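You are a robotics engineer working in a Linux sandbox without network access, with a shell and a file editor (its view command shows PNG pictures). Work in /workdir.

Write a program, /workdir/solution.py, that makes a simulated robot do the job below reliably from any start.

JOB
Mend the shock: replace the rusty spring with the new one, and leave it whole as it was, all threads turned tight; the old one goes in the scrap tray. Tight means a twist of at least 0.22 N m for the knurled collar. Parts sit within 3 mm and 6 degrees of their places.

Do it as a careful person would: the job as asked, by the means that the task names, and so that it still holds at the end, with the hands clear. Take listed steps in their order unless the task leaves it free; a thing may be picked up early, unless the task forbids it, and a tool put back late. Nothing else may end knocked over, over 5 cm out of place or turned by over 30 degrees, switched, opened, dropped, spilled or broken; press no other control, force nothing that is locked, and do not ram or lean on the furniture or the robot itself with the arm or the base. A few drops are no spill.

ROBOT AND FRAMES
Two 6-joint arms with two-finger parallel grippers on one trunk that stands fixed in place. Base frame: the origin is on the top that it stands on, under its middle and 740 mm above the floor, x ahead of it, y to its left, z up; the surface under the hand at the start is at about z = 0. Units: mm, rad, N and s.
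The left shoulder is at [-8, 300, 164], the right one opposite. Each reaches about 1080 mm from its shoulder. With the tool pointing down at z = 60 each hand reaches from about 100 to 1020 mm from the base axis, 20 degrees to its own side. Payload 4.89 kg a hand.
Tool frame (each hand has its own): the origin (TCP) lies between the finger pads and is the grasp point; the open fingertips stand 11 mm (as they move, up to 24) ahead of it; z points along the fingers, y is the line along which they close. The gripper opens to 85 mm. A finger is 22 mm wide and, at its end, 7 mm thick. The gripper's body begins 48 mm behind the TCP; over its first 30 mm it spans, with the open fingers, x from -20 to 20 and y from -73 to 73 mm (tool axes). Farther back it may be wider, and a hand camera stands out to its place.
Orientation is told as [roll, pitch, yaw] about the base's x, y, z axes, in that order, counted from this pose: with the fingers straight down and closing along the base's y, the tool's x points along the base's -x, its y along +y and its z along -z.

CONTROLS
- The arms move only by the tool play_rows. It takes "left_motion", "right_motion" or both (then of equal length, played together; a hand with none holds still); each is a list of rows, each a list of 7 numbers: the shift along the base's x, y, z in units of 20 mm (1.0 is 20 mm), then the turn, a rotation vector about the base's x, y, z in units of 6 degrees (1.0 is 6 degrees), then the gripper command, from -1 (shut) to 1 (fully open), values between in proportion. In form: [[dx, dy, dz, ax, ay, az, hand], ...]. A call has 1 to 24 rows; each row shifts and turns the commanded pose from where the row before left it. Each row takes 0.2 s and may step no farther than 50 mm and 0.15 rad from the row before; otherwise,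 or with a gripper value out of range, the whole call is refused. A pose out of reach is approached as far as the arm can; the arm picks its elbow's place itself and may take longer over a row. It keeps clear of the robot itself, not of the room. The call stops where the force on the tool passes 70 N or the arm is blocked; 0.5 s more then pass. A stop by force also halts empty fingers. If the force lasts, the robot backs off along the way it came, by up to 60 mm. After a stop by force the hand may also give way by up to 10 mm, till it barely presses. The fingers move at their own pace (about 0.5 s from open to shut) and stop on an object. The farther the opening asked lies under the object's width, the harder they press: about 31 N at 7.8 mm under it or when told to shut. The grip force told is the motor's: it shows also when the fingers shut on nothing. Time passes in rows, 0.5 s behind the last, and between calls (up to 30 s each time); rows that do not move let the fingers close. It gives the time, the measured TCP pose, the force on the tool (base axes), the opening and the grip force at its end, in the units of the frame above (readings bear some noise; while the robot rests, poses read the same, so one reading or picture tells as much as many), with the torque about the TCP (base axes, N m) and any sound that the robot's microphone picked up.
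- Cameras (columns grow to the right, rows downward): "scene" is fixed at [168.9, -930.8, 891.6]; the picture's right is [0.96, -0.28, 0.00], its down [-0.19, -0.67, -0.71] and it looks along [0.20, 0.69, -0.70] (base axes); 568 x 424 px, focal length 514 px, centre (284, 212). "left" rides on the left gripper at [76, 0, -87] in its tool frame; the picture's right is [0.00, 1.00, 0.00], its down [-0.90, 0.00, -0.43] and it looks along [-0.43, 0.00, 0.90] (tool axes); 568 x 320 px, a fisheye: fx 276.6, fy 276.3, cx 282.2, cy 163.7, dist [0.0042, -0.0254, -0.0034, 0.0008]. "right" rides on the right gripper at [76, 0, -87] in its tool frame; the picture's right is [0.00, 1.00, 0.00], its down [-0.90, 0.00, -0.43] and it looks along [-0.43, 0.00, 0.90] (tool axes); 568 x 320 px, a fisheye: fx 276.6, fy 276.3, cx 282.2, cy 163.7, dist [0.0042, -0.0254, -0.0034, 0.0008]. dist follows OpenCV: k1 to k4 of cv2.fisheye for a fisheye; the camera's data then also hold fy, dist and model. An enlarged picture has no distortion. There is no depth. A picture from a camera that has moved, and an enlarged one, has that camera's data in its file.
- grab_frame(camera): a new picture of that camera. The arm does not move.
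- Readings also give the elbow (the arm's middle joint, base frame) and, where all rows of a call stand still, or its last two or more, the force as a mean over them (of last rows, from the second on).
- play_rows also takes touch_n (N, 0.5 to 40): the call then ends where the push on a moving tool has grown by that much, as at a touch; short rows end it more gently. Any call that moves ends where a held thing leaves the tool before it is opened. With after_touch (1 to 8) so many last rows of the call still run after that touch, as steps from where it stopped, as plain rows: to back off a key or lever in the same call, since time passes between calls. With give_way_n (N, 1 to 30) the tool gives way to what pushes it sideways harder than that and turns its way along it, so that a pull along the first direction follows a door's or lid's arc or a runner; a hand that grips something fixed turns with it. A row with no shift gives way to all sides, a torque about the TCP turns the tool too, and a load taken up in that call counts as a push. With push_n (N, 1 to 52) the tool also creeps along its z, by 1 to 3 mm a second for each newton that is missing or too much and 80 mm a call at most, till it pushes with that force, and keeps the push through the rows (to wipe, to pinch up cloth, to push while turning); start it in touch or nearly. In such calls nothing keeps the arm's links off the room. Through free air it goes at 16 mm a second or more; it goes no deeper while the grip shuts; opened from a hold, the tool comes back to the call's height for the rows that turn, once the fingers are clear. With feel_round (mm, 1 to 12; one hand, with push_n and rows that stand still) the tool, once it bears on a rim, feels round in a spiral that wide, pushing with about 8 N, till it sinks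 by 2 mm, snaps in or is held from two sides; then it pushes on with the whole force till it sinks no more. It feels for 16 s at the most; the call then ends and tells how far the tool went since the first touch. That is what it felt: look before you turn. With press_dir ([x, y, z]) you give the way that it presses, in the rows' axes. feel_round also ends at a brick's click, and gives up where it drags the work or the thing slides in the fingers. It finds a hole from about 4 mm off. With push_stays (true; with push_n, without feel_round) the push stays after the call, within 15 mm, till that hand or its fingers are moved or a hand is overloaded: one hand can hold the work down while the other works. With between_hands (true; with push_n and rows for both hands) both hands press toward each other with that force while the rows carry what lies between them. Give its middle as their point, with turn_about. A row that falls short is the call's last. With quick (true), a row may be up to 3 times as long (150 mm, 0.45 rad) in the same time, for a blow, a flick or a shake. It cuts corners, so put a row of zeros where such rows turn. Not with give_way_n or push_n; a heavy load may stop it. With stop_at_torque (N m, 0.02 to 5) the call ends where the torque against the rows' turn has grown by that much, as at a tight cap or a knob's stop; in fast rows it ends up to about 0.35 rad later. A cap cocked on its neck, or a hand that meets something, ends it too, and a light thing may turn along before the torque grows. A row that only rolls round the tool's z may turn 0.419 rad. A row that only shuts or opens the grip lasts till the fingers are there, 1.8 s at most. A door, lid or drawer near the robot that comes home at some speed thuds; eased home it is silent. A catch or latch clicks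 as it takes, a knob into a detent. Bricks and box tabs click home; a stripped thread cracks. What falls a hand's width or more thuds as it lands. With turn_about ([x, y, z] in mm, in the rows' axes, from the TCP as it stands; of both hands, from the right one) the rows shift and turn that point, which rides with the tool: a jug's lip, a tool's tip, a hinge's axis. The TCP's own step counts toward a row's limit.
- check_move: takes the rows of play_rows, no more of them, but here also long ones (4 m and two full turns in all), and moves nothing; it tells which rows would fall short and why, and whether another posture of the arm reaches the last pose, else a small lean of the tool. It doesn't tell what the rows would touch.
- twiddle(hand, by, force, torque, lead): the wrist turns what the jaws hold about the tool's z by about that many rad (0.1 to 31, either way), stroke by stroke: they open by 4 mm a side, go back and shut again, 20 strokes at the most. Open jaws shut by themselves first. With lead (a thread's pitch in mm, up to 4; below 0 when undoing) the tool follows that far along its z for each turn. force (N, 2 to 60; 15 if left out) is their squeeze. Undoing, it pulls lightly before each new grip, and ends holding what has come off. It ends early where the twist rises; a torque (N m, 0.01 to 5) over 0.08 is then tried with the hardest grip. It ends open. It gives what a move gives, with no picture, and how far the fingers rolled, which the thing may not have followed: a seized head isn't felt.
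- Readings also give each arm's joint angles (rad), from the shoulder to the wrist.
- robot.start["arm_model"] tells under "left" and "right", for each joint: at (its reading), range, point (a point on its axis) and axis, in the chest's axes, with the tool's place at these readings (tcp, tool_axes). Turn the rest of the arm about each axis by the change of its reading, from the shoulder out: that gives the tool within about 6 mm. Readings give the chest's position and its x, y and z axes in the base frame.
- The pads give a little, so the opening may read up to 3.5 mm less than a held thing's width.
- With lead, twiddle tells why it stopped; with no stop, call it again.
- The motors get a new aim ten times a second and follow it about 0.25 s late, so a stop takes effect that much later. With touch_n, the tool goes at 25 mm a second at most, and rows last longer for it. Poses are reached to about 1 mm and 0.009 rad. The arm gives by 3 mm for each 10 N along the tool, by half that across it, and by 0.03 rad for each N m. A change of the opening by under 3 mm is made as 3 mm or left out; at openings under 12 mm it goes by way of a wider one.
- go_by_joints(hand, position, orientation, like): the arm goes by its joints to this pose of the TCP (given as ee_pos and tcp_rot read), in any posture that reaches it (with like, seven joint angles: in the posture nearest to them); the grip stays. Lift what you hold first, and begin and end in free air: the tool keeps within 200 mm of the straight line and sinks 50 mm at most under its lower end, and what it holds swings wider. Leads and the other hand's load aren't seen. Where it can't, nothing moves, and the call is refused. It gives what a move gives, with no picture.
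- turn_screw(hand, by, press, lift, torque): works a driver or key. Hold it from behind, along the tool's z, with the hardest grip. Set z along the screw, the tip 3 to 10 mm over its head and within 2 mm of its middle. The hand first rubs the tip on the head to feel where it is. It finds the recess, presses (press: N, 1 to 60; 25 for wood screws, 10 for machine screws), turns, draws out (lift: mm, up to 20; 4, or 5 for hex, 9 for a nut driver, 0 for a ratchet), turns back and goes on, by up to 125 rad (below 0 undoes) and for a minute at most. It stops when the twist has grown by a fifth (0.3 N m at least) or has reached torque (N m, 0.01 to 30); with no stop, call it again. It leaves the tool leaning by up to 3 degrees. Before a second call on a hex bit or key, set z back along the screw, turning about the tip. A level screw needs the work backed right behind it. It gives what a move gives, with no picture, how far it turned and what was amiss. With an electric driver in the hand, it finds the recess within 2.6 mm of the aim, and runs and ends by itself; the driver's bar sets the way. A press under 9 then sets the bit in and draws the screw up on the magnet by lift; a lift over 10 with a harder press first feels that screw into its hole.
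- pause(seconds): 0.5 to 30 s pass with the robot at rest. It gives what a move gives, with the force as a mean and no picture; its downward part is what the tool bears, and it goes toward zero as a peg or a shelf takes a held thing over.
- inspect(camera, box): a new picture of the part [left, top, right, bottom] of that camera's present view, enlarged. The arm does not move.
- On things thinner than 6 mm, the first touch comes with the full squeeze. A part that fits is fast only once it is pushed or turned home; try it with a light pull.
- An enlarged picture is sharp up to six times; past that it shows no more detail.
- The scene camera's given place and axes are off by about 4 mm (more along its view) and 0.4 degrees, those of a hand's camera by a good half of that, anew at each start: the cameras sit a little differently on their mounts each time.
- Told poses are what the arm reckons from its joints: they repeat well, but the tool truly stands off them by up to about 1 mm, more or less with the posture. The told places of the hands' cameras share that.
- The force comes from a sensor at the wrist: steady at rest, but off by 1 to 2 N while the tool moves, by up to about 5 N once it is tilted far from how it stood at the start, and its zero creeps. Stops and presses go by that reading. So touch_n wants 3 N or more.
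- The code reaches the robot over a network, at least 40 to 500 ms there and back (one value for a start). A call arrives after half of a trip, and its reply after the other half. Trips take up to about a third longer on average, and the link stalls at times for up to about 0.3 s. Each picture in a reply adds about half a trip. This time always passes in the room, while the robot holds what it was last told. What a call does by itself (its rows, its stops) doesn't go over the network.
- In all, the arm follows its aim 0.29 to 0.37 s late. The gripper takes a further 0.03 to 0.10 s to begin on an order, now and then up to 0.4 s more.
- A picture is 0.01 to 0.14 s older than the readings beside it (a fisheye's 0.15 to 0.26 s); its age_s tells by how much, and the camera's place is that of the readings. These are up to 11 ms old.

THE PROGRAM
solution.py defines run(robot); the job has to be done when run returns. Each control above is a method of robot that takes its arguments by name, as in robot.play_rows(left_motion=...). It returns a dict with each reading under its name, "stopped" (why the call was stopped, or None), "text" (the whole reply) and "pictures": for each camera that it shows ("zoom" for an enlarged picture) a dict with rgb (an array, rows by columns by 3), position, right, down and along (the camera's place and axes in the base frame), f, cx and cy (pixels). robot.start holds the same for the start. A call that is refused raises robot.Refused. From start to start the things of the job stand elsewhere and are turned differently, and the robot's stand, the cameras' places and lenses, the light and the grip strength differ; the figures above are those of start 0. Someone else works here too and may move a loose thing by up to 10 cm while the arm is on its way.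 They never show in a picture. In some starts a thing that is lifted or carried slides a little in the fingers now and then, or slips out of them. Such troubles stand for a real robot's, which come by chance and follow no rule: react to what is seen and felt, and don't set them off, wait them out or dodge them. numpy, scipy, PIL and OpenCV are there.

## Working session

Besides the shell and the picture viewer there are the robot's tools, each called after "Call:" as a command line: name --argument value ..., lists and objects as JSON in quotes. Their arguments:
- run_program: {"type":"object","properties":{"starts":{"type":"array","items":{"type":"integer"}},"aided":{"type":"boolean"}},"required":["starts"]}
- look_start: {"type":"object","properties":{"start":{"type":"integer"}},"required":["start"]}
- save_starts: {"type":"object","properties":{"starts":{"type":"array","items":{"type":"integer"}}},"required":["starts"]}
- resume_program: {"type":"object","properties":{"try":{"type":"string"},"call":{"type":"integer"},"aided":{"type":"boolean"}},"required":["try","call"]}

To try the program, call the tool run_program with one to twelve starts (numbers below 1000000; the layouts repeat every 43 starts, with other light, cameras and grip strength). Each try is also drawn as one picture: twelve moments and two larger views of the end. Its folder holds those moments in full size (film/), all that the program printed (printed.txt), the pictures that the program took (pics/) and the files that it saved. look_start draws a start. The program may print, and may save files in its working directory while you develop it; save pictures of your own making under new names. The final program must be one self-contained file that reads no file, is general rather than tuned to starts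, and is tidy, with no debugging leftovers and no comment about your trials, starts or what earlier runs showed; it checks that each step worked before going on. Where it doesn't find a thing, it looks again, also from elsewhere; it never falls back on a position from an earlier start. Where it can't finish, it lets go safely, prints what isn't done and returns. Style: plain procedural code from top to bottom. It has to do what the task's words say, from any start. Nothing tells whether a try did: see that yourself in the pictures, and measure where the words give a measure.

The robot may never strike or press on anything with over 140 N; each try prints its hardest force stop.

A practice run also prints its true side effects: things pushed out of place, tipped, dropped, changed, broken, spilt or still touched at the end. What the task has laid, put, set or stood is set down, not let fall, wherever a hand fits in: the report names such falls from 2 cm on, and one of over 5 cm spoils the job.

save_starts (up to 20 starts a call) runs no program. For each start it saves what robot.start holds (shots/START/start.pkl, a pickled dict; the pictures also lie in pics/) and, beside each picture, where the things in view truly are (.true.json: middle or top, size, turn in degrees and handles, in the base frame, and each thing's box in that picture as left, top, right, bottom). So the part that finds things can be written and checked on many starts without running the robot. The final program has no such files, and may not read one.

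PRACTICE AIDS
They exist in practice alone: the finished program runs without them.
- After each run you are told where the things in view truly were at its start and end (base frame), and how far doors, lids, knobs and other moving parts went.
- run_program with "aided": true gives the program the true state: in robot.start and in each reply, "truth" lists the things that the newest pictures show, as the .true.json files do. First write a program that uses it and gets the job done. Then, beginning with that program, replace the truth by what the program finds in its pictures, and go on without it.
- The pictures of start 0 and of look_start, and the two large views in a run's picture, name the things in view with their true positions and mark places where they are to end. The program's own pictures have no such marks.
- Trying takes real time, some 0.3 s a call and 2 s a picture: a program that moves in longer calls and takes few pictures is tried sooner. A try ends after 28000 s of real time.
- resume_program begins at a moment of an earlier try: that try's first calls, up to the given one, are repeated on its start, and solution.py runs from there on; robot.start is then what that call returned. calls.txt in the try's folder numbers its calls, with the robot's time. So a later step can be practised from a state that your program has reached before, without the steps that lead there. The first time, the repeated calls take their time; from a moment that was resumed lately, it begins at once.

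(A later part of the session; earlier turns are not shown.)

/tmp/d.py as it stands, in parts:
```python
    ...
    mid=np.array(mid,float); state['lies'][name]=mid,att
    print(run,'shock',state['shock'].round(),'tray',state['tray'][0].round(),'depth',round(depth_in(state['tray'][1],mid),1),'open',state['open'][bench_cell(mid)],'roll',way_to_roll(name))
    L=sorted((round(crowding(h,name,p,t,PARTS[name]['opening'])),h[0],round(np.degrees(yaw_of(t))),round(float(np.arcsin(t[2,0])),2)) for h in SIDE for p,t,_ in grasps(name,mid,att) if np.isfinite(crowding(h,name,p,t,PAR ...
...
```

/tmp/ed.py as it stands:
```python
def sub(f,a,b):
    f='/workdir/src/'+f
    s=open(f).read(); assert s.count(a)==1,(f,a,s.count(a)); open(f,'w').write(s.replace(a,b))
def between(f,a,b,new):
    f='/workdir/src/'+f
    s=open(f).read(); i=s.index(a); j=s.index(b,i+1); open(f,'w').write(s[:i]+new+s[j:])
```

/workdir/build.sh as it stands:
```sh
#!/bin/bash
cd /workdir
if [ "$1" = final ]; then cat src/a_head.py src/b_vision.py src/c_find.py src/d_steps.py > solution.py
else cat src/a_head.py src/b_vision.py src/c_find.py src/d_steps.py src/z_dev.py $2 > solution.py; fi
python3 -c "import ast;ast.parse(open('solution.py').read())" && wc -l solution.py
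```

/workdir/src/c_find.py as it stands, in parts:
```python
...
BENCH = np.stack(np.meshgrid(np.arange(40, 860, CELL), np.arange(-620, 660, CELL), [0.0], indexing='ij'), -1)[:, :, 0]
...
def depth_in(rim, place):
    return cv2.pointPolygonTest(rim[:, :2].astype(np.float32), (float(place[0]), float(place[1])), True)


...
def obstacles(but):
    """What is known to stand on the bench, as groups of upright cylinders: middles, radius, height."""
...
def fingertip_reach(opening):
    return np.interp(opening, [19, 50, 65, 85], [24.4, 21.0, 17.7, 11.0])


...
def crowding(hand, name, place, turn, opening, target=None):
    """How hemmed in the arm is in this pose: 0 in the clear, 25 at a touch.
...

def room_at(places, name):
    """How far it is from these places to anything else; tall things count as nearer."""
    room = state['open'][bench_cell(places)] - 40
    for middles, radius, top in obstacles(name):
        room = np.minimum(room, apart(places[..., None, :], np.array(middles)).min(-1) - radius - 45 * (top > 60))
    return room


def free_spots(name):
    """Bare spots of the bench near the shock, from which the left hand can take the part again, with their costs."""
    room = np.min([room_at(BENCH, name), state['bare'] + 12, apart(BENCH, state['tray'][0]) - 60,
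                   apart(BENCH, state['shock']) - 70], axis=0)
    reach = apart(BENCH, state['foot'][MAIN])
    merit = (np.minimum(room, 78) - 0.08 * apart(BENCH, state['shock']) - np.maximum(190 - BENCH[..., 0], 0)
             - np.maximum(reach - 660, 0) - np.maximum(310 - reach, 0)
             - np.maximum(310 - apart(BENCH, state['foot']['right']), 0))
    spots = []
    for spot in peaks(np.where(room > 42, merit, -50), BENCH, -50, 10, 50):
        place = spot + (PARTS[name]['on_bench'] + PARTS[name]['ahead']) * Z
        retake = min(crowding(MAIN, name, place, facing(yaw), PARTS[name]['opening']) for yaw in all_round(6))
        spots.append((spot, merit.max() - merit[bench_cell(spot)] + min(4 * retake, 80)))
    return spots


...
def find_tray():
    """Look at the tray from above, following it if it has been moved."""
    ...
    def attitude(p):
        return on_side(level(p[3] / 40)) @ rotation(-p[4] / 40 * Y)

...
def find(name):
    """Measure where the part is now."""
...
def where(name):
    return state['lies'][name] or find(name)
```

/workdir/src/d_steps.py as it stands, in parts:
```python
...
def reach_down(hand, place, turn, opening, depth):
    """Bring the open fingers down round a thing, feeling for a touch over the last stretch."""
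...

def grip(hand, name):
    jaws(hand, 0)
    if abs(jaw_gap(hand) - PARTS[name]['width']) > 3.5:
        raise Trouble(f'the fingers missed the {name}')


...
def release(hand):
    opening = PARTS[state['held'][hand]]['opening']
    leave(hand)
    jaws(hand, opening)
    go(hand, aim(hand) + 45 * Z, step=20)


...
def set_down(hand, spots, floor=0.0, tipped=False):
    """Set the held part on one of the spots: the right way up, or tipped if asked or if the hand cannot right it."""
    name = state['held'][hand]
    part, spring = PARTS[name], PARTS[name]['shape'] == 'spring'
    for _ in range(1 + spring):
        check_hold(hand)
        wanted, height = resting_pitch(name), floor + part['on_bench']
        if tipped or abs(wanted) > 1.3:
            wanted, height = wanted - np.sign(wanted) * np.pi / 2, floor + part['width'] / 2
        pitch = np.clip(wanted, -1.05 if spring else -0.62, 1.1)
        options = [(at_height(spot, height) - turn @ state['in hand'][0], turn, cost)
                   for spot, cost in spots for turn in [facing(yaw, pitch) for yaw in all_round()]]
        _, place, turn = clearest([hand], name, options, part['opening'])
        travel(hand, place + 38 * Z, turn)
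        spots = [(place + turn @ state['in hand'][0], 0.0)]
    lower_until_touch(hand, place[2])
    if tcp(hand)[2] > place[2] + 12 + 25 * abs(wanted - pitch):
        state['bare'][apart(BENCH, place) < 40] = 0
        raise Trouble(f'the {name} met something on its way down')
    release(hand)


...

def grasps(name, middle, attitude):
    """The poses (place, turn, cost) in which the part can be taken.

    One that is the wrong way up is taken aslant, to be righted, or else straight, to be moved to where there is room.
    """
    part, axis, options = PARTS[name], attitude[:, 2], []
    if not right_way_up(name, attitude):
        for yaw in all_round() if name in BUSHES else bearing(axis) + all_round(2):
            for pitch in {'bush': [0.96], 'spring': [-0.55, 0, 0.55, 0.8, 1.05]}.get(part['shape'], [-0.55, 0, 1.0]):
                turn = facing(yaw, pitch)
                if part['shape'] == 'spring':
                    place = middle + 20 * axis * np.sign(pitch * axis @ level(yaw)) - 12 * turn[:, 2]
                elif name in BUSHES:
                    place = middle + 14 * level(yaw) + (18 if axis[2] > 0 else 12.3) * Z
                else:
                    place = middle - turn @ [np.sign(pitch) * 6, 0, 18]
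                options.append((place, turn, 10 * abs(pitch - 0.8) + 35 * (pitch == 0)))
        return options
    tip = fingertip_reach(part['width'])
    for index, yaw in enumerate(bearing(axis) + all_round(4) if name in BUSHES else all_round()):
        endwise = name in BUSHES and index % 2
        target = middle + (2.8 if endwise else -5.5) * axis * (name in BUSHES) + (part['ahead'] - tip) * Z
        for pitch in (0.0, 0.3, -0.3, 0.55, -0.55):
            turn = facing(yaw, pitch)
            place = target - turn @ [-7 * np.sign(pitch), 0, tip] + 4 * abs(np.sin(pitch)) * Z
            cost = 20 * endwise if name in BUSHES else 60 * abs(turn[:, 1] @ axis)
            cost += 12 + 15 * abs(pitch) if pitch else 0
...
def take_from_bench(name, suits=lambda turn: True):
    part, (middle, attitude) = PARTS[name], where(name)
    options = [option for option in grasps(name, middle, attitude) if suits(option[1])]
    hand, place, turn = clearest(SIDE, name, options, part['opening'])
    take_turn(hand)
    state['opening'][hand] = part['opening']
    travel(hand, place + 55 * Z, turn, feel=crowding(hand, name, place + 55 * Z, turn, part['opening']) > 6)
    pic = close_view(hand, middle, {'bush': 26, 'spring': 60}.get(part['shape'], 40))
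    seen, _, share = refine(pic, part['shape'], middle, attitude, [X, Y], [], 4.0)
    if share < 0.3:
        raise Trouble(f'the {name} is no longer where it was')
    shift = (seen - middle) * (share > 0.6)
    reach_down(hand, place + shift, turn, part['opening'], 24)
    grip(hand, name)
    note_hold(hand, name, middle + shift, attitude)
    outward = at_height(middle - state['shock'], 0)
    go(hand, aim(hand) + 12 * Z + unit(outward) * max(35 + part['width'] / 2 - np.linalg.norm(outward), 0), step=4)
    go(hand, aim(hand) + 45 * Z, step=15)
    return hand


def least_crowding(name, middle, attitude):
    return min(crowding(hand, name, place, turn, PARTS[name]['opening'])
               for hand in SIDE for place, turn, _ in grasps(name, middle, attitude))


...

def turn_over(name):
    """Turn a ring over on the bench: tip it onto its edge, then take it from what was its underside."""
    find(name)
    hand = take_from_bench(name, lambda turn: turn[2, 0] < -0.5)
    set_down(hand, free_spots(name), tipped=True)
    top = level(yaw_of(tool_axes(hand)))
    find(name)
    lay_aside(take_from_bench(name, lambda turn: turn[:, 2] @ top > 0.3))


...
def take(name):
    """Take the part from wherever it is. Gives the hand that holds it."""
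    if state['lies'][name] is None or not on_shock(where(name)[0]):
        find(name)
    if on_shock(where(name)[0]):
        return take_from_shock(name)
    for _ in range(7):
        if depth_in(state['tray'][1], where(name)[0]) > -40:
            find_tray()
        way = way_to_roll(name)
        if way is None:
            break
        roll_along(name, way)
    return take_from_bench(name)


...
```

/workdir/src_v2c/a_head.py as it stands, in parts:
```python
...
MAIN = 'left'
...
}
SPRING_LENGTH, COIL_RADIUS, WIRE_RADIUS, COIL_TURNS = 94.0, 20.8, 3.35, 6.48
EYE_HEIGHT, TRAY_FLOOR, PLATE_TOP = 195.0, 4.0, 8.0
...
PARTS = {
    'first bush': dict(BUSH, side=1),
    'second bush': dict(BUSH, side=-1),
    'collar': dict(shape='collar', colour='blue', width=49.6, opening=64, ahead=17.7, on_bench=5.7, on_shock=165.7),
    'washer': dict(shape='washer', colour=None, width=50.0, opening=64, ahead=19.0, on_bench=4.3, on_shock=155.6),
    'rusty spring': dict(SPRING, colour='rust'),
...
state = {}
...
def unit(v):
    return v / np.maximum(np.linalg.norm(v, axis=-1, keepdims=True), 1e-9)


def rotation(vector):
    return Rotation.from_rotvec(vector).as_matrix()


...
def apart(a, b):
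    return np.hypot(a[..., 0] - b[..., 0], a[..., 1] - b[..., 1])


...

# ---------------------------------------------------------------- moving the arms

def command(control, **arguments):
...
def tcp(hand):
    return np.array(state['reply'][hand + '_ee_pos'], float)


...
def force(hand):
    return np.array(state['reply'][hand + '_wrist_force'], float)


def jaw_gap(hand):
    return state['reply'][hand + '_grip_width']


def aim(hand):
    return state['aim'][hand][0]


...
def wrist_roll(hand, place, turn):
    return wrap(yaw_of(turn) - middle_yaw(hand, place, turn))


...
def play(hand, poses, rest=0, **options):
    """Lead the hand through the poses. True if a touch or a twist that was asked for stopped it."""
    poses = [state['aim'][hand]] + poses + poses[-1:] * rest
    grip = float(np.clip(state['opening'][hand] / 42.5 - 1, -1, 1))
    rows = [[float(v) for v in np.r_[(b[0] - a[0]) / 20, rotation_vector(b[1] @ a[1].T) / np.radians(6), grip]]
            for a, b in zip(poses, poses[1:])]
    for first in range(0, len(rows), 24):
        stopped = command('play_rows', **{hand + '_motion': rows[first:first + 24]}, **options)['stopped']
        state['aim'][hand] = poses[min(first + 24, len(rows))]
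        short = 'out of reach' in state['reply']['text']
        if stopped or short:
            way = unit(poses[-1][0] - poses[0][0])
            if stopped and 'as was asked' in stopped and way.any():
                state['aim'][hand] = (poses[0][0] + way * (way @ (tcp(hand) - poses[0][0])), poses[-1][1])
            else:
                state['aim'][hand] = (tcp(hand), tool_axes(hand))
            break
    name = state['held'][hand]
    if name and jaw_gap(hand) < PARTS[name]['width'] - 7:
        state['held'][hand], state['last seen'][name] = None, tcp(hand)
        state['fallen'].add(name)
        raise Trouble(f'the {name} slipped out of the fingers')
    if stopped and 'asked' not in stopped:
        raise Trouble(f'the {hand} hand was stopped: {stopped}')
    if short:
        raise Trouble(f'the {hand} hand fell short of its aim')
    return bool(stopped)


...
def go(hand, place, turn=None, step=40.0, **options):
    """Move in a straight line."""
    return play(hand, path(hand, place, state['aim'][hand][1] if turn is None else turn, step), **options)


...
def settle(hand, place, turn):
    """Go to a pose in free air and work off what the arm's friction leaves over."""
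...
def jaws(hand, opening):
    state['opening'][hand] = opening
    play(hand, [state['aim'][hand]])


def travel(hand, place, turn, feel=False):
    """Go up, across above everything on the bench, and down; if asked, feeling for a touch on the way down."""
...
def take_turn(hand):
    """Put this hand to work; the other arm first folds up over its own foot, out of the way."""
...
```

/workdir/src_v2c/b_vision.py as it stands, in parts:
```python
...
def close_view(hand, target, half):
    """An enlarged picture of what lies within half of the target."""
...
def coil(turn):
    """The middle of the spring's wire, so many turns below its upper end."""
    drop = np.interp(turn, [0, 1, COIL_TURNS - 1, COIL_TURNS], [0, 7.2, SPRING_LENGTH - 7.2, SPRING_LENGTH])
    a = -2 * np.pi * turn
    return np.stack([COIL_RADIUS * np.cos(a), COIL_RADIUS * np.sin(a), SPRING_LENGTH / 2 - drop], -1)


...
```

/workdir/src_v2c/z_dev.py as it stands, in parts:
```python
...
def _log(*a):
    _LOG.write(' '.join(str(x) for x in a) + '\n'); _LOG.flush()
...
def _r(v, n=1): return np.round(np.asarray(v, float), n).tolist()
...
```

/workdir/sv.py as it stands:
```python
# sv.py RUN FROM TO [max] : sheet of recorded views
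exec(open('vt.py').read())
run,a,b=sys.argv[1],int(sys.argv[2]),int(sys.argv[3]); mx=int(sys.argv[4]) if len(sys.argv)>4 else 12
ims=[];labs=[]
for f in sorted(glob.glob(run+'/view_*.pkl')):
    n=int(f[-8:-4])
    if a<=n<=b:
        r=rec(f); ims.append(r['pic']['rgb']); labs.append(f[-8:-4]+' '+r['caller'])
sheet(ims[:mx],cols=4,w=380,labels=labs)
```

View /tmp/m.png

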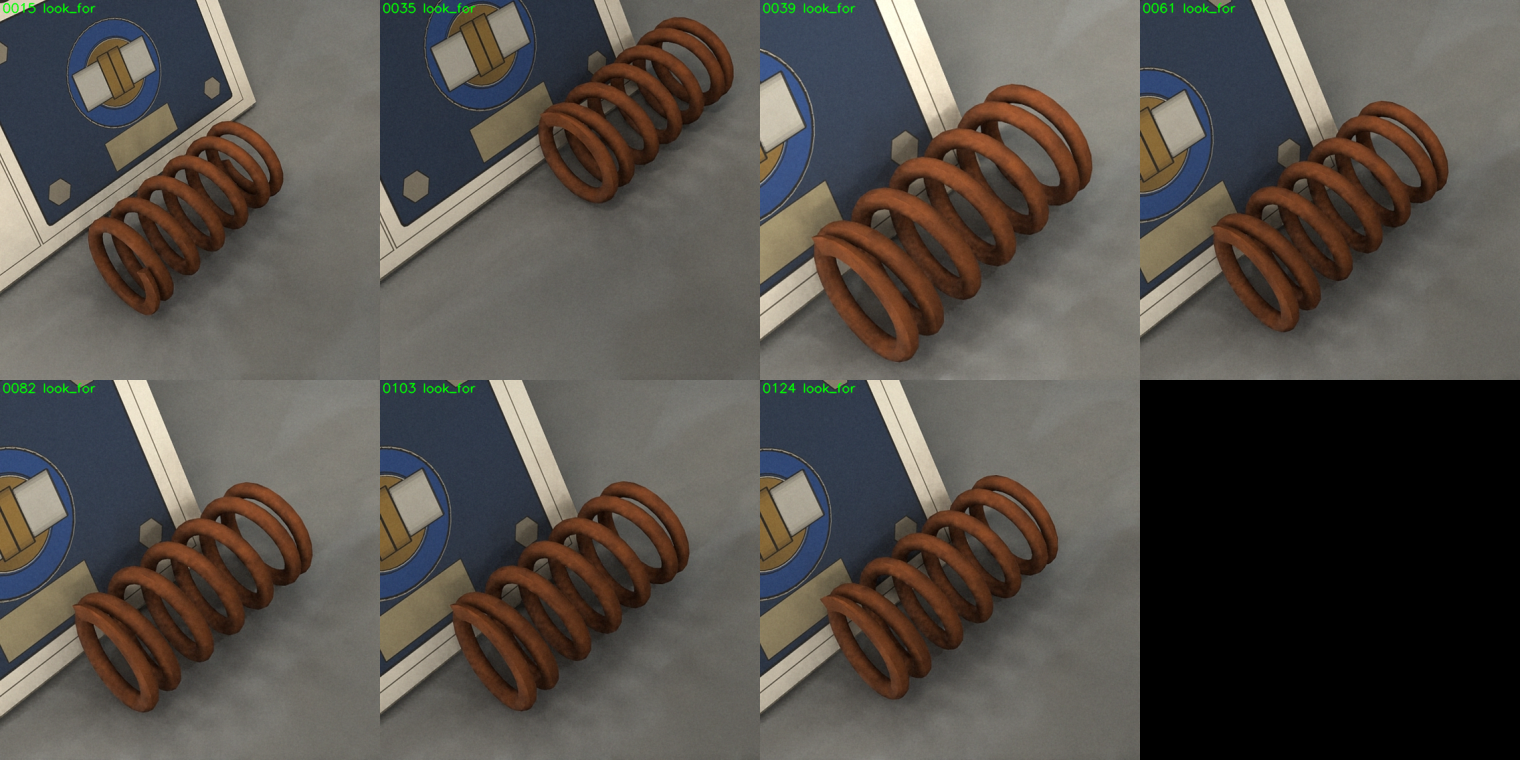

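```bash
cd /workdir && for r in 2[4-9] 4[89] 5[0-5] 7[0-6] 13[3-9] 140; do grep -E "^  #$r " runs/032_start20/log.txt | cut -c1-150; done
```

```text
  #24 1340.8 r [588.8, -336.0, 75.6] [0.003, -0.298, 0.305] F [0.8, 0.7, -0.3] Tz 0.02 w 0.0 25.3 
  #25 1342.8 r [589.4, -336.2, 71.5] [0.003, -0.298, 0.305] F [1.4, 0.7, 0.3] Tz 0.03 w 0.0 25.2 stopped in row 6 (right hand): TOUCH
  #26 1343.9 r [588.7, -336.4, 71.4] [0.002, -0.3, 0.305] F [2.2, 0.8, 3.9] Tz 0.0 w 0.0 25.2 
  #27 1347.3 r [552.5, -347.5, 70.6] [0.003, -0.303, 0.305] F [2.0, 2.4, 2.5] Tz -0.03 w 0.0 23.5 
  #28 1348.7 r [551.9, -347.5, 115.3] [0.002, -0.299, 0.306] F [0.4, 1.0, -3.3] Tz -0.02 w 0.0 24.0 
  #29 1350.9 r [551.6, -347.8, 344.6] [0.002, -0.299, 0.306] F [0.1, 0.1, -0.7] Tz 0.01 w 0.0 25.9 heard: thud
  #48 1403.2 r [620.1, -396.2, 95.6] [0.004, -0.552, 0.311] F [0.6, 0.7, -0.6] Tz -0.03 w 0.0 25.1 
  #49 1404.2 r [619.9, -396.0, 96.4] [-0.002, -0.544, 0.314] F [1.3, -0.1, 0.0] Tz 0.04 w 0.0 25.0 
  #50 1409.9 r [620.4, -395.9, 73.2] [-0.002, -0.544, 0.314] F [0.7, 0.9, 1.3] Tz -0.04 w 0.0 25.4 
  #51 1411.4 r [620.0, -396.1, 73.3] [-0.002, -0.546, 0.314] F [1.2, 0.5, 1.3] Tz -0.01 w 0.0 24.7 stopped in row 4 (right hand): TOUCH
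  #52 1412.4 r [620.4, -395.9, 73.1] [-0.003, -0.55, 0.314] F [1.2, 0.7, 4.8] Tz -0.02 w 0.0 25.0 
  #53 1415.9 r [583.1, -408.1, 73.0] [-0.002, -0.548, 0.314] F [-0.7, 1.3, 4.0] Tz -0.08 w 0.0 25.2 
  #54 1417.3 r [583.2, -407.5, 116.4] [-0.003, -0.546, 0.314] F [0.3, 0.7, -0.7] Tz -0.06 w 0.0 25.2 
  #55 1419.4 r [582.6, -407.4, 344.8] [-0.003, -0.546, 0.314] F [1.3, 0.9, -0.5] Tz -0.03 w 0.0 25.3 
  #70 1466.5 r [619.9, -396.3, 96.2] [-0.004, -0.548, 0.293] F [0.5, 1.2, -0.9] Tz -0.07 w 0.0 25.7 
  #71 1472.2 r [620.0, -395.7, 73.0] [-0.004, -0.548, 0.293] F [1.0, 1.1, 0.9] Tz -0.05 w 0.0 25.1 
  #72 1473.5 r [620.1, -395.7, 72.9] [-0.004, -0.548, 0.293] F [0.9, 1.3, 1.1] Tz -0.06 w 0.0 25.3 stopped in row 3 (right hand): TOUCH
  #73 1474.5 r [620.3, -395.7, 72.8] [-0.003, -0.55, 0.293] F [1.5, 1.0, 3.1] Tz -0.01 w 0.0 25.0 
  #74 1478.0 r [583.5, -406.9, 73.3] [-0.003, -0.55, 0.293] F [0.7, -0.6, 5.2] Tz 0.03 w 0.0 25.4 
  #75 1479.4 r [582.9, -406.6, 116.4] [-0.005, -0.548, 0.294] F [0.5, 0.7, -0.7] Tz -0.04 w 0.0 25.2 
  #76 1481.5 r [583.3, -406.7, 345.4] [-0.003, -0.546, 0.294] F [0.6, 0.6, -0.6] Tz -0.02 w 0.0 25.0 
  #133 1654.0 r [624.0, -395.3, 97.8] [-0.004, -0.55, 0.267] F [1.3, 0.9, -0.8] Tz 0.0 w 0.0 25.5 
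  #134 1655.1 r [623.1, -396.1, 97.8] [-0.004, -0.55, 0.267] F [1.2, -0.4, -1.1] Tz 0.07 w 0.0 25.5 
  #135 1660.7 r [622.9, -395.7, 74.0] [0.005, -0.547, 0.264] F [0.7, 1.3, -0.8] Tz -0.05 w 0.0 25.1 
  #136 1662.2 r [623.2, -395.7, 73.6] [0.005, -0.547, 0.264] F [1.2, -0.2, -0.5] Tz 0.04 w 0.0 25.6 stopped in row 4 (right hand): TOUCH
  #137 1663.2 r [623.4, -395.6, 73.5] [0.005, -0.548, 0.264] F [1.7, 0.7, 1.7] Tz 0.01 w 0.0 25.2 
  #138 1666.7 r [586.7, -405.9, 72.0] [0.005, -0.547, 0.264] F [1.0, 0.6, -0.8] Tz -0.01 w 0.0 25.6 
  #139 1668.1 r [585.9, -406.3, 116.8] [0.005, -0.547, 0.264] F [0.9, 1.1, -1.3] Tz -0.05 w 0.0 25.4 
  #140 1670.2 r [585.8, -406.1, 345.4] [0.005, -0.545, 0.263] F [1.0, 0.7, -1.4] Tz -0.02 w 0.0 24.5 
```

```bash
cd /workdir && cat > /tmp/e.py <<'E'
exec(open('/tmp/ed.py').read())
between('d_steps.py', 'def least_crowding(', 'def turn_over(', '')
between('d_steps.py', "    for _ in range(7):\n        if depth_in(state['tray'][1], where(name)[0])", "    return take_from_bench(name)\n", '''    if depth_in(state['tray'][1], where(name)[0]) > -60:
        find_tray()
''')
sub('a_head.py', '''# ---------------------------------------------------------------- moving the arms
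''', '''def jaw_widths(name, attitude):
    """The part's width in the jaws and the opening to pass over it, for this attitude in the tool's axes."""
    if PARTS[name]['shape'] == 'spring' and abs(attitude[1, 2]) > 0.7:
        return TWO_TURNS_WIDTH, TWO_TURNS_WIDTH + 4
    return PARTS[name]['width'], PARTS[name]['opening']


# ---------------------------------------------------------------- moving the arms
''')
sub('a_head.py', "SPRING_LENGTH, COIL_RADIUS, WIRE_RADIUS, COIL_TURNS = 94.0, 20.8, 3.35, 6.48", "SPRING_LENGTH, COIL_RADIUS, WIRE_RADIUS, COIL_TURNS, TWO_TURNS_WIDTH = 94.0, 20.8, 3.35, 6.48, 24.0")
sub('a_head.py', "jaw_gap(hand) < PARTS[name]['width'] - 7", "jaw_gap(hand) < jaw_widths(name, state['in hand'][1])[0] - 7")
sub('d_steps.py', '''def grip(hand, name):
    jaws(hand, 0)
    if abs(jaw_gap(hand) - PARTS[name]['width']) > 3.5:''', '''def grip(hand, name, width=None):
    jaws(hand, 0)
    if abs(jaw_gap(hand) - (width or PARTS[name]['width'])) > 3.5:''')
sub('d_steps.py', "opening = PARTS[state['held'][hand]]['opening']", "_, opening = jaw_widths(state['held'][hand], state['in hand'][1])")
sub('d_steps.py', '''        if tipped or abs(wanted) > 1.3:
''', '''        if tipped or abs(wanted) > 1.3 or abs(state['in hand'][1][1, 2]) > 0.7:
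''')
sub('d_steps.py', '''def grasps(name, middle, attitude):''', '''def wire_grasps(middle, attitude):
    """Grasps of a lying spring that need no room beside it: the fingers reach into its gaps and pinch two turns."""
    turns, options = np.arange(-1, 0, 0.01) + COIL_TURNS / 2, []
    for lean in (0.0, 0.3, -0.3):
        first = turns[(coil(turns) @ attitude.T @ rotation(lean * attitude[:, 2]) @ Z).argmax()]
        inward = -attitude @ unit(coil(first) * [1, 1, 0])
        along = attitude @ unit(coil(first + 0.01) - coil(first - 0.01))
        place = middle + attitude @ (coil(first) + coil(first + 1)) / 2 - 14 * inward
        options += [(place, np.c_[way, np.cross(inward, way), inward], 45 + 20 * abs(lean)) for way in (along, -along)]
    return options


def grasps(name, middle, attitude):''')
sub('d_steps.py', '''                options.append((place, turn, 10 * abs(pitch - 0.8) + 35 * (pitch == 0)))
        return options
''', '''                options.append((place, turn, 10 * abs(pitch - 0.8) + 35 * (pitch == 0)))
        return options + (wire_grasps(middle, attitude) if part['shape'] == 'spring' and abs(axis[2]) < 0.12 else [])
''')
sub('d_steps.py', '''    take_turn(hand)
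    state['opening'][hand] = part['opening']
    travel(hand, place + 55 * Z, turn, feel=crowding(hand, name, place + 55 * Z, turn, part['opening']) > 6)
''', '''    width, opening = jaw_widths(name, turn.T @ attitude)
    take_turn(hand)
    state['opening'][hand] = part['opening']
    travel(hand, place + 55 * Z, turn, feel=crowding(hand, name, place + 55 * Z, turn, part['opening']) > 6)
''')
sub('d_steps.py', '''    reach_down(hand, place + shift, turn, part['opening'], 24)
    grip(hand, name)
''', '''    reach_down(hand, place + shift, turn, opening, 24)
    grip(hand, name, width)
''')
between('c_find.py', 'def room_at(', '    reach = apart(BENCH', '''def free_spots(name):
    """Bare spots of the bench near the shock, from which the left hand can take the part again, with their costs."""
    room = np.min([state['open'] - 40, state['bare'] + 12, apart(BENCH, state['tray'][0]) - 60,
                   apart(BENCH, state['shock']) - 70], axis=0)
    for middles, radius, top in obstacles(name):
        room = np.minimum(room, apart(BENCH[:, :, None], np.array(middles)).min(-1) - radius - 45 * (top > 60))
''')
E
python3 /tmp/e.py; sed -i "s/,'roll',way_to_roll(name)//" /tmp/d.py; python3 /tmp/d.py; ./build.sh final; python3 lint.py
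```

```text
runs/029_start17 shock [349. -50. 195.] tray [421. 228.   0.] depth -234.7 open 8.0
   [(384, 'l', -270, 0.31), (384, 'l', -90, -0.31), (408, 'r', -270, 0.31), (408, 'r', -90, -0.31), (465, 'l', -270, -0.31), (465, 'l', -270, -0.0)]
runs/029_start19 shock [ 350. -149.  195.] tray [432. 134.   0.] depth -14.0 open 408.66357
   [(41, 'r', -180, 0.96), (53, 'l', -165, 0.96), (53, 'r', -195, 0.96), (53, 'r', -165, 0.96), (219, 'l', 45, 0.96), (271, 'l', 0, 0.96)]
runs/029_start22 shock [ 351. -150.  195.] tray [432. 128.   0.] depth -327.5 open 5.6
   [(225, 'l', -105, 0.55), (225, 'l', 75, -0.55), (311, 'l', -105, 0.3), (311, 'l', 75, -0.3), (328, 'l', -195, 0.3), (328, 'l', -15, -0.3)]
runs/029_start20 shock [350. -50. 195.] tray [428. 230.   0.] depth 33.5 open 294.81552
   [(1, 'l', 7, 0.31), (2, 'l', 8, -0.0), (2, 'r', -172, 0.0), (2, 'r', 8, -0.0), (5, 'l', 7, -0.31), (5, 'r', -173, 0.31)]
runs/027_start20 shock [350. -50. 195.] tray [422. 228.   0.] depth -412.6 open 17.5752
   [(12, 'r', 26, -0.31), (25, 'r', -154, 0.31), (395, 'r', -153, 0.0), (395, 'r', 27, -0.0), (413, 'r', -251, 0.55), (413, 'r', -71, -0.55)]
runs/027_start18 shock [350.  -1. 195.] tray [428. 276.   0.] depth 18.0 open 287.15048
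   [(2, 'l', 7, 0.31), (4, 'l', 8, -0.0), (4, 'r', -172, 0.0), (4, 'r', 8, -0.0), (8, 'r', -173, 0.31), (8, 'r', 7, -0.31)]
1690 solution.py
unused ['run']
long []
```

```bash
cd /workdir && python3 mkresume.py runs/029_start20 598 'see that the rusty spring is still in the tray' 'see that the rusty spring is still in the tray' "state['fallen'].add('rusty spring')" && ./build.sh dev src/x_resume.py
```

```text
1025408
1795 solution.py
```

Call:
resume_program --try "029_start20" --call 598 --aided true

```text
start 20: the program ran to its end; ended at 1452 s after 174 calls; force stops 0; side effects: shock rusty was dropped, not set down; picture: runs/033_start20/film.png
truly, at the start (base frame, mm): new spring middle [429.0, -183.0, 48.0], turned 162.0 degrees; nylon washer middle [350.0, -50.0, 155.0], turned -90.0 degrees; knurled collar middle [350.0, -50.0, 166.0], turned -90.0 degrees; eye bush middle [350.0, -39.0, 195.0], turned 90.0 degrees; eye bush middle [350.0, -61.0, 195.0], turned 90.0 degrees; rusty spring middle [350.0, -50.0, 104.0], turned -90.0 degrees; shock scrap top [430.0, 230.0, 4.0], turned -90.0 degrees; leaflet middle [648.0, -205.0, 133.0], turned -74.0 degrees; scrap tray middle [430.0, 230.0, 18.0], turned -90.0 degrees
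truly, at the end (base frame, mm): new spring middle [350.0, -51.0, 104.0], turned 93.0 degrees; nylon washer middle [350.0, -50.0, 155.0], turned -53.0 degrees; knurled collar middle [350.0, -50.0, 166.0], turned -157.0 degrees; eye bush middle [350.0, -39.0, 195.0], turned 0.0 degrees; eye bush middle [350.0, -61.0, 195.0], turned 0.0 degrees; rusty spring middle [393.0, 237.0, 28.0], turned 176.0 degrees; shock scrap top [426.0, 231.0, 4.0], turned -90.0 degrees
Trying to see that the rusty spring is still in the tray: the left hand was stopped: stopped in row 1 (left hand): the held thing left the tool; the commanded pose is now the measured one.
Trying to see that the rusty spring is still in the tray: the fingers met something on their way down.
Trying to see that the rusty spring is still in the tray: the left hand was stopped: stopped in row 1 (left hand): the held thing left the tool; the commanded pose is now the measured one.
While making safe: the left hand was stopped: stopped in row 3 (left hand): the held thing left the tool; the commanded pose is now the measured one.
Trying to see that the rusty spring is still in the tray: the fingers missed the rusty spring.
While making safe: the right hand was stopped: stopped in row 3 (right hand): the held thing left the tool; the commanded pose is now the measured one.
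Trying to see that the rusty spring is still in the tray: the fingers met something on their way down.
Trying to see that the rusty spring is still in the tray: the fingers met something on their way down.
Trying to see that the rusty spring is still in the tray: the fingers missed the rusty spring.
While making safe: the left hand was stopped: stopped in row 3 (left hand): the held thing left the tool; the commanded pose is now the measured one.
Trying to see that the rusty spring is still in the tray: the fingers met something on their way down.
Not done: see that the rusty spring is still in the tray.
```

```bash
cd /workdir && grep -v 'look_for cpu' runs/033_start20/log.txt | awk '/take_from_bench/{n++; c=13} c>0 && n<=4 {print; c--}' | sed 's/ (left hand)//' | cut -c1-165; python3 sv.py runs/033_start20 0 80 8
```

```text
* clearest rusty spring left [390.2, 251.2, 64.7] yaw 7 pitch 0.02 crowd 3 from take_from_bench cpu 0.0
  #7 1103.6 l [389.9, 250.5, 255.4] [-0.002, 0.023, 0.131] F [0.6, 0.4, 1.2] Tz 0.03 w 68.4 0.1 
  #8 1105.7 l [389.8, 251.1, 119.7] [-0.002, 0.025, 0.128] F [-0.2, -0.3, 1.8] Tz 0.01 w 68.4 0.1 
  #9 inspect left
* precheck [-0.1, -0.2, 0.0] [0.89]
  #10 1107.1 l [389.5, 251.1, 119.8] [-0.002, 0.023, 0.128] F [0.3, 0.2, 2.0] Tz 0.01 w 68.4 0.1 
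  #11 1108.1 l [389.7, 251.2, 113.2] [-0.002, 0.023, 0.128] F [0.7, -0.1, 2.1] Tz 0.03 w 68.4 0.1 
  #12 1109.5 l [389.7, 251.2, 113.2] [-0.002, 0.023, 0.128] F [0.7, 0.2, 2.0] Tz 0.03 w 28.3 0.0 
  #13 1110.5 l [390.2, 250.8, 88.7] [-0.002, 0.023, 0.128] F [-0.1, 0.6, 1.6] Tz 0.03 w 28.3 0.1 
  #14 1113.5 l [390.2, 250.7, 70.6] [0.0, 0.023, 0.128] F [0.5, 0.0, 1.9] Tz 0.04 w 28.3 0.0 stopped in row 11: TOUCH
  #15 1114.6 l [390.1, 250.7, 72.7] [-0.002, 0.023, 0.128] F [0.1, 0.2, 1.2] Tz 0.03 w 28.3 0.1 
  #16 1116.2 l [391.2, 250.6, 76.8] [-0.002, 0.023, 0.129] F [0.3, 0.2, 2.4] Tz 0.02 w 0.0 24.1 stopped in row 1: the held thing left the tool; the commanded pose is
PRINT Trying to see that the rusty spring is still in the tray: the left hand was stopped: stopped in row 1: the held thing left the tool; the commanded pose is now 
* clearest rusty spring right [390.6, 245.9, 64.8] yaw 6 pitch -0.02 crowd 3 from take_from_bench cpu 0.0
  #24 1130.3 l [329.6, 150.3, 450.1] [0.0, 0.293, -0.004] F [0.5, 0.8, 1.4] Tz 0.06 w 85.2 0.1 
  #25 1134.7 l [219.9, 71.5, 959.9] [0.005, -1.402, -0.791] F [-0.7, 3.5, -3.9] Tz -0.29 w 85.2 0.0 
  #26 1139.1 r [330.6, -150.0, 449.7] [0.004, 0.302, 0.002] F [0.7, 0.5, 0.6] Tz 0.06 w 67.9 0.1 
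  #27 1142.3 r [390.4, 246.0, 345.8] [-0.009, -0.025, 0.117] F [1.0, 0.2, 0.0] Tz 0.03 w 67.9 0.1 
  #28 1145.1 r [390.9, 246.5, 120.5] [-0.007, -0.025, 0.117] F [0.5, 0.3, 0.7] Tz 0.05 w 67.9 0.0 
  #29 inspect right
* precheck [0.5, 1.3, 0.0] [0.47]
  #30 1146.6 r [390.9, 246.5, 120.7] [-0.007, -0.026, 0.117] F [0.3, 0.1, 0.6] Tz 0.06 w 67.9 0.1 
  #31 1147.6 r [390.9, 246.4, 114.4] [-0.007, -0.025, 0.117] F [0.8, -0.2, 0.1] Tz 0.03 w 67.9 0.2 
  #32 1149.0 r [391.0, 246.4, 114.5] [-0.007, -0.025, 0.117] F [0.6, -0.2, 0.0] Tz 0.04 w 28.1 0.0 
  #33 1150.0 r [391.0, 246.5, 89.3] [-0.007, -0.025, 0.117] F [1.0, -0.1, 0.7] Tz 0.05 w 28.1 0.0 
  #34 1153.3 r [391.3, 246.4, 70.9] [-0.005, -0.024, 0.117] F [1.1, 0.7, 1.8] Tz 0.02 w 28.1 0.1 stopped in row 12 (right hand): TOUCH
* clearest rusty spring left [390.2, 245.9, 64.6] yaw 6 pitch -0.03 crowd 3 from take_from_bench cpu 0.0
  #46 1181.3 l [389.2, 246.2, 255.5] [-0.007, -0.033, 0.113] F [1.4, -0.5, 1.3] Tz 0.02 w 68.4 0.1 
  #47 1183.4 l [389.5, 246.0, 119.6] [-0.005, -0.031, 0.112] F [1.1, 0.0, 1.3] Tz 0.04 w 68.4 0.1 
  #48 inspect left
* precheck [-0.3, -0.0, 0.0] [0.9]
  #49 1184.8 l [389.5, 246.0, 119.9] [-0.005, -0.033, 0.112] F [1.1, -0.3, 1.5] Tz 0.02 w 68.4 0.1 
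  #50 1185.9 l [389.2, 245.9, 113.7] [-0.005, -0.031, 0.112] F [1.0, -0.3, 1.7] Tz 0.03 w 68.4 0.0 
  #51 1187.1 l [389.2, 245.9, 113.5] [-0.005, -0.031, 0.112] F [0.8, -0.1, 1.5] Tz 0.03 w 28.3 0.1 
  #52 1188.1 l [388.8, 245.6, 88.7] [-0.005, -0.031, 0.112] F [0.5, 0.3, 1.6] Tz 0.03 w 28.3 0.0 
  #53 1189.2 l [389.8, 246.9, 89.1] [-0.005, -0.031, 0.112] F [1.1, -0.3, 1.1] Tz 0.01 w 28.3 0.0 
  #54 1190.2 l [389.9, 245.4, 88.8] [-0.005, -0.031, 0.112] F [1.1, 0.2, 1.1] Tz 0.01 w 28.3 0.1 
  #55 1193.2 l [390.1, 245.2, 70.6] [-0.005, -0.031, 0.112] F [1.0, -0.1, 2.2] Tz 0.02 w 28.3 0.1 stopped in row 11: TOUCH
  #56 1194.2 l [390.1, 245.4, 72.6] [-0.005, -0.031, 0.112] F [0.7, -0.5, 0.8] Tz 0.02 w 28.3 0.1 
* clearest rusty spring right [390.4, 245.6, 64.8] yaw -173 pitch 0.03 crowd 3 from take_from_bench cpu 0.0
  #66 1210.9 l [330.3, 149.7, 450.4] [0.005, 0.299, 0.005] F [1.2, 0.4, 1.9] Tz 0.04 w 85.2 0.0 
  #67 1215.3 l [219.8, 70.3, 959.6] [0.026, -1.397, -0.812] F [-0.9, 2.8, -3.6] Tz -0.2 w 85.2 0.0 
  #68 1219.7 r [329.8, -149.3, 448.9] [0.007, 0.298, 0.005] F [0.0, 1.4, 1.1] Tz 0.1 w 28.1 0.0 
  #69 1225.5 r [385.3, 214.5, 353.1] [0.007, 0.05, 3.005] F [0.9, 0.3, 1.0] Tz 0.04 w 67.9 0.2 
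  #70 1226.7 r [389.8, 245.4, 345.0] [0.007, 0.03, -3.028] F [1.1, 1.4, 0.2] Tz 0.03 w 67.9 0.1 
  #71 1229.5 r [389.5, 244.8, 119.7] [0.005, 0.028, -3.028] F [0.8, 0.6, 0.8] Tz 0.03 w 67.9 0.0 
  #72 inspect right
* precheck [-1.0, 0.3, 0.0] [0.49]
  #73 1231.0 r [389.5, 244.9, 120.2] [0.005, 0.03, -3.028] F [0.9, 0.5, 0.5] Tz 0.04 w 67.9 0.1 
  #74 1232.0 r [389.7, 245.1, 114.1] [0.005, 0.03, -3.028] F [0.6, 0.3, 0.2] Tz 0.03 w 67.9 0.0 
  #75 1233.3 r [389.6, 245.0, 114.0] [0.005, 0.03, -3.028] F [0.6, 0.2, 0.1] Tz 0.03 w 28.1 0.0 
  #76 1234.3 r [389.7, 245.2, 89.1] [0.005, 0.028, -3.028] F [1.1, 1.5, 0.2] Tz 0.03 w 28.1 0.0 
```

View /tmp/m.png

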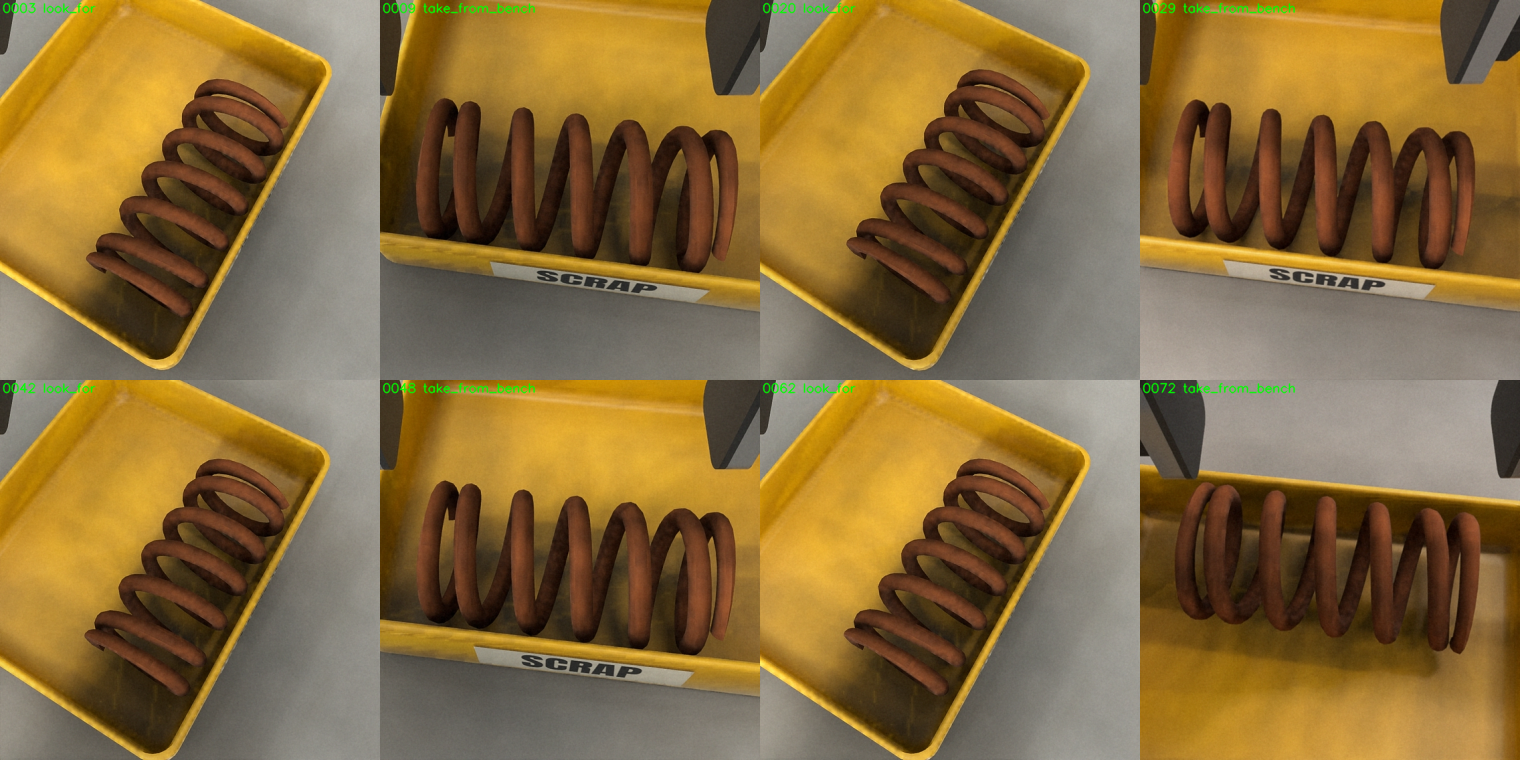

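```bash
cd /workdir && python3 mkresume.py runs/029_start20 598 'see that the rusty spring is still in the tray' && cat >> src/x_resume.py <<'E'
def probe(name):
    middle, attitude = find(name)
    place, turn, _ = min(wire_grasps(middle, attitude)[:2], key=lambda o: abs(wrist_roll(MAIN, o[0], o[1])))
    state['opening'][MAIN] = 28
    travel(MAIN, place + 25 * Z, turn)
    for opening, dy in ((28, 0), (25, 0), (31, 0), (34, 0), (28, 2), (28, -2), (28, 4), (28, 9), (12, 9), (46, 9), (0, 0), (0, 9), (0, 4.5)):
        jaws(MAIN, opening)
        p = place + dy * turn[:, 1]
        settle(MAIN, p + 16 * Z, turn)
        go(MAIN, p - 3 * Z, step=1.0, touch_n=6)
        _log('PROBE', opening, dy, 'gap', jaw_gap(MAIN), 'tip z', round(tcp(MAIN)[2] - fingertip_reach(jaw_gap(MAIN)), 1), 'off', _r((tcp(MAIN) - place) @ turn))
        go(MAIN, p + 16 * Z, step=4)
    close_view(MAIN, middle, 60)
STEPS = [('probe', probe, 'rusty spring')]
E
./build.sh dev src/x_resume.py
```

```text
1025408
1809 solution.py
```

Call:
resume_program --try "029_start20" --call 598 --aided true

```text
start 20: the program ran to its end; ended at 1192 s after 62 calls; force stops 0; side effects: shock rusty was dropped, not set down; picture: runs/034_start20/film.png
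truly, at the start (base frame, mm): new spring middle [429.0, -183.0, 48.0], turned 162.0 degrees; nylon washer middle [350.0, -50.0, 155.0], turned -90.0 degrees; knurled collar middle [350.0, -50.0, 166.0], turned -90.0 degrees; eye bush middle [350.0, -39.0, 195.0], turned 90.0 degrees; eye bush middle [350.0, -61.0, 195.0], turned 90.0 degrees; rusty spring middle [350.0, -50.0, 104.0], turned -90.0 degrees; shock scrap top [430.0, 230.0, 4.0], turned -90.0 degrees; leaflet middle [648.0, -205.0, 133.0], turned -74.0 degrees; scrap tray middle [430.0, 230.0, 18.0], turned -90.0 degrees
truly, at the end (base frame, mm): new spring middle [350.0, -51.0, 104.0], turned 93.0 degrees; nylon washer middle [350.0, -50.0, 155.0], turned -53.0 degrees; knurled collar middle [350.0, -50.0, 166.0], turned -157.0 degrees; eye bush middle [350.0, -39.0, 195.0], turned 0.0 degrees; eye bush middle [350.0, -61.0, 195.0], turned 0.0 degrees; rusty spring middle [390.0, 243.0, 28.0], turned -180.0 degrees; shock scrap top [426.0, 231.0, 4.0], turned -90.0 degrees
The shock is mended and the rusty spring is in the scrap tray.
```

```bash
cd /workdir && grep -E 'PROBE|fit_rest' runs/034_start20/log.txt | cut -c1-170
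```

```text
* fit_resting look_for rusty spring [389.3, 243.3, 29.9] ax [-0.005, -1.0, 0.004] ph 179 0.83 [0.29, 0.31, 0.35, 0.83, 0.81, 0.81, 0.81, 0.76] true [([390.0, 243.0, 28.0]
PROBE 28 0 gap 28.3 tip z 47.2 off [0.1, -0.4, -5.9]
PROBE 25 0 gap 25.2 tip z 46.2 off [0.0, -0.8, -5.2]
PROBE 31 0 gap 31.2 tip z 47.5 off [0.6, -0.3, -5.9]
PROBE 34 0 gap 34.1 tip z 50.5 off [0.5, -0.4, -8.5]
PROBE 28 2 gap 28.3 tip z 47.2 off [0.1, 1.5, -5.9]
PROBE 28 -2 gap 28.3 tip z 47.4 off [0.4, -1.8, -6.1]
PROBE 28 4 gap 28.3 tip z 51.4 off [0.1, 3.7, -10.1]
PROBE 28 9 gap 28.3 tip z 53.3 off [0.6, 9.0, -12.0]
PROBE 12 9 gap 12.5 tip z 46.7 off [-0.1, 8.8, -6.4]
PROBE 46 9 gap 46.3 tip z 53.3 off [0.2, 8.7, -10.0]
PROBE 0 0 gap 0.0 tip z 48.6 off [-0.3, -0.0, -8.3]
PROBE 0 9 gap 0.0 tip z 52.4 off [0.7, 8.9, -12.1]
PROBE 0 4.5 gap 0.0 tip z 52.4 off [0.7, 4.4, -12.1]
```

```bash
cd /workdir && python3 mkresume.py runs/029_start20 598 'see that the rusty spring is still in the tray' && cat >> src/x_resume.py <<'E'
def probe(name):
    middle, attitude = find(name)
    place, turn, _ = min(wire_grasps(middle, attitude)[:2], key=lambda o: abs(wrist_roll(MAIN, o[0], o[1])))
    state['opening'][MAIN] = 28
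    travel(MAIN, place + 25 * Z, turn)
    for opening, dy, more, shut in ((28, 0, 0, 0), (28, 0, 1.5, 0), (28, 0, 0, 21), (12, 9, 0, 0)):
      try:
        jaws(MAIN, opening)
        p = place + dy * turn[:, 1]
        settle(MAIN, p + 16 * Z, turn)
        go(MAIN, p - 3 * Z, step=1.0, touch_n=6)
        go(MAIN, aim(MAIN) - more * Z)
        low = aim(MAIN)
        jaws(MAIN, shut)
        go(MAIN, low + 8 * Z, step=4)
        go(MAIN, low + 4 * Z, step=4, rest=3)
        _log('PROBE', opening, dy, more, shut, 'gap', jaw_gap(MAIN), force(MAIN))
        go(MAIN, low, step=4)
        jaws(MAIN, opening)
        go(MAIN, p + 16 * Z, step=4)
      except Trouble as t:
        _log('PROBE failed', t); go(MAIN, p + 16 * Z, step=4)
    close_view(MAIN, middle, 60)
STEPS = [('probe', probe, 'rusty spring')]
E
./build.sh dev src/x_resume.py
```

```text
1025408
1819 solution.py
```

Call:
resume_program --try "029_start20" --call 598 --aided true

```text
start 20: the program ran to its end; ended at 1168 s after 50 calls; force stops 0; side effects: shock rusty was dropped, not set down; picture: runs/035_start20/film.png
truly, at the start (base frame, mm): new spring middle [429.0, -183.0, 48.0], turned 162.0 degrees; nylon washer middle [350.0, -50.0, 155.0], turned -90.0 degrees; knurled collar middle [350.0, -50.0, 166.0], turned -90.0 degrees; eye bush middle [350.0, -39.0, 195.0], turned 90.0 degrees; eye bush middle [350.0, -61.0, 195.0], turned 90.0 degrees; rusty spring middle [350.0, -50.0, 104.0], turned -90.0 degrees; shock scrap top [430.0, 230.0, 4.0], turned -90.0 degrees; leaflet middle [648.0, -205.0, 133.0], turned -74.0 degrees; scrap tray middle [430.0, 230.0, 18.0], turned -90.0 degrees
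truly, at the end (base frame, mm): new spring middle [350.0, -51.0, 104.0], turned 93.0 degrees; nylon washer middle [350.0, -50.0, 155.0], turned -53.0 degrees; knurled collar middle [350.0, -50.0, 166.0], turned -157.0 degrees; eye bush middle [350.0, -39.0, 195.0], turned 0.0 degrees; eye bush middle [350.0, -61.0, 195.0], turned 0.0 degrees; rusty spring middle [389.0, 243.0, 28.0], turned 180.0 degrees; shock scrap top [426.0, 231.0, 4.0], turned -91.0 degrees
The shock is mended and the rusty spring is in the scrap tray.
```

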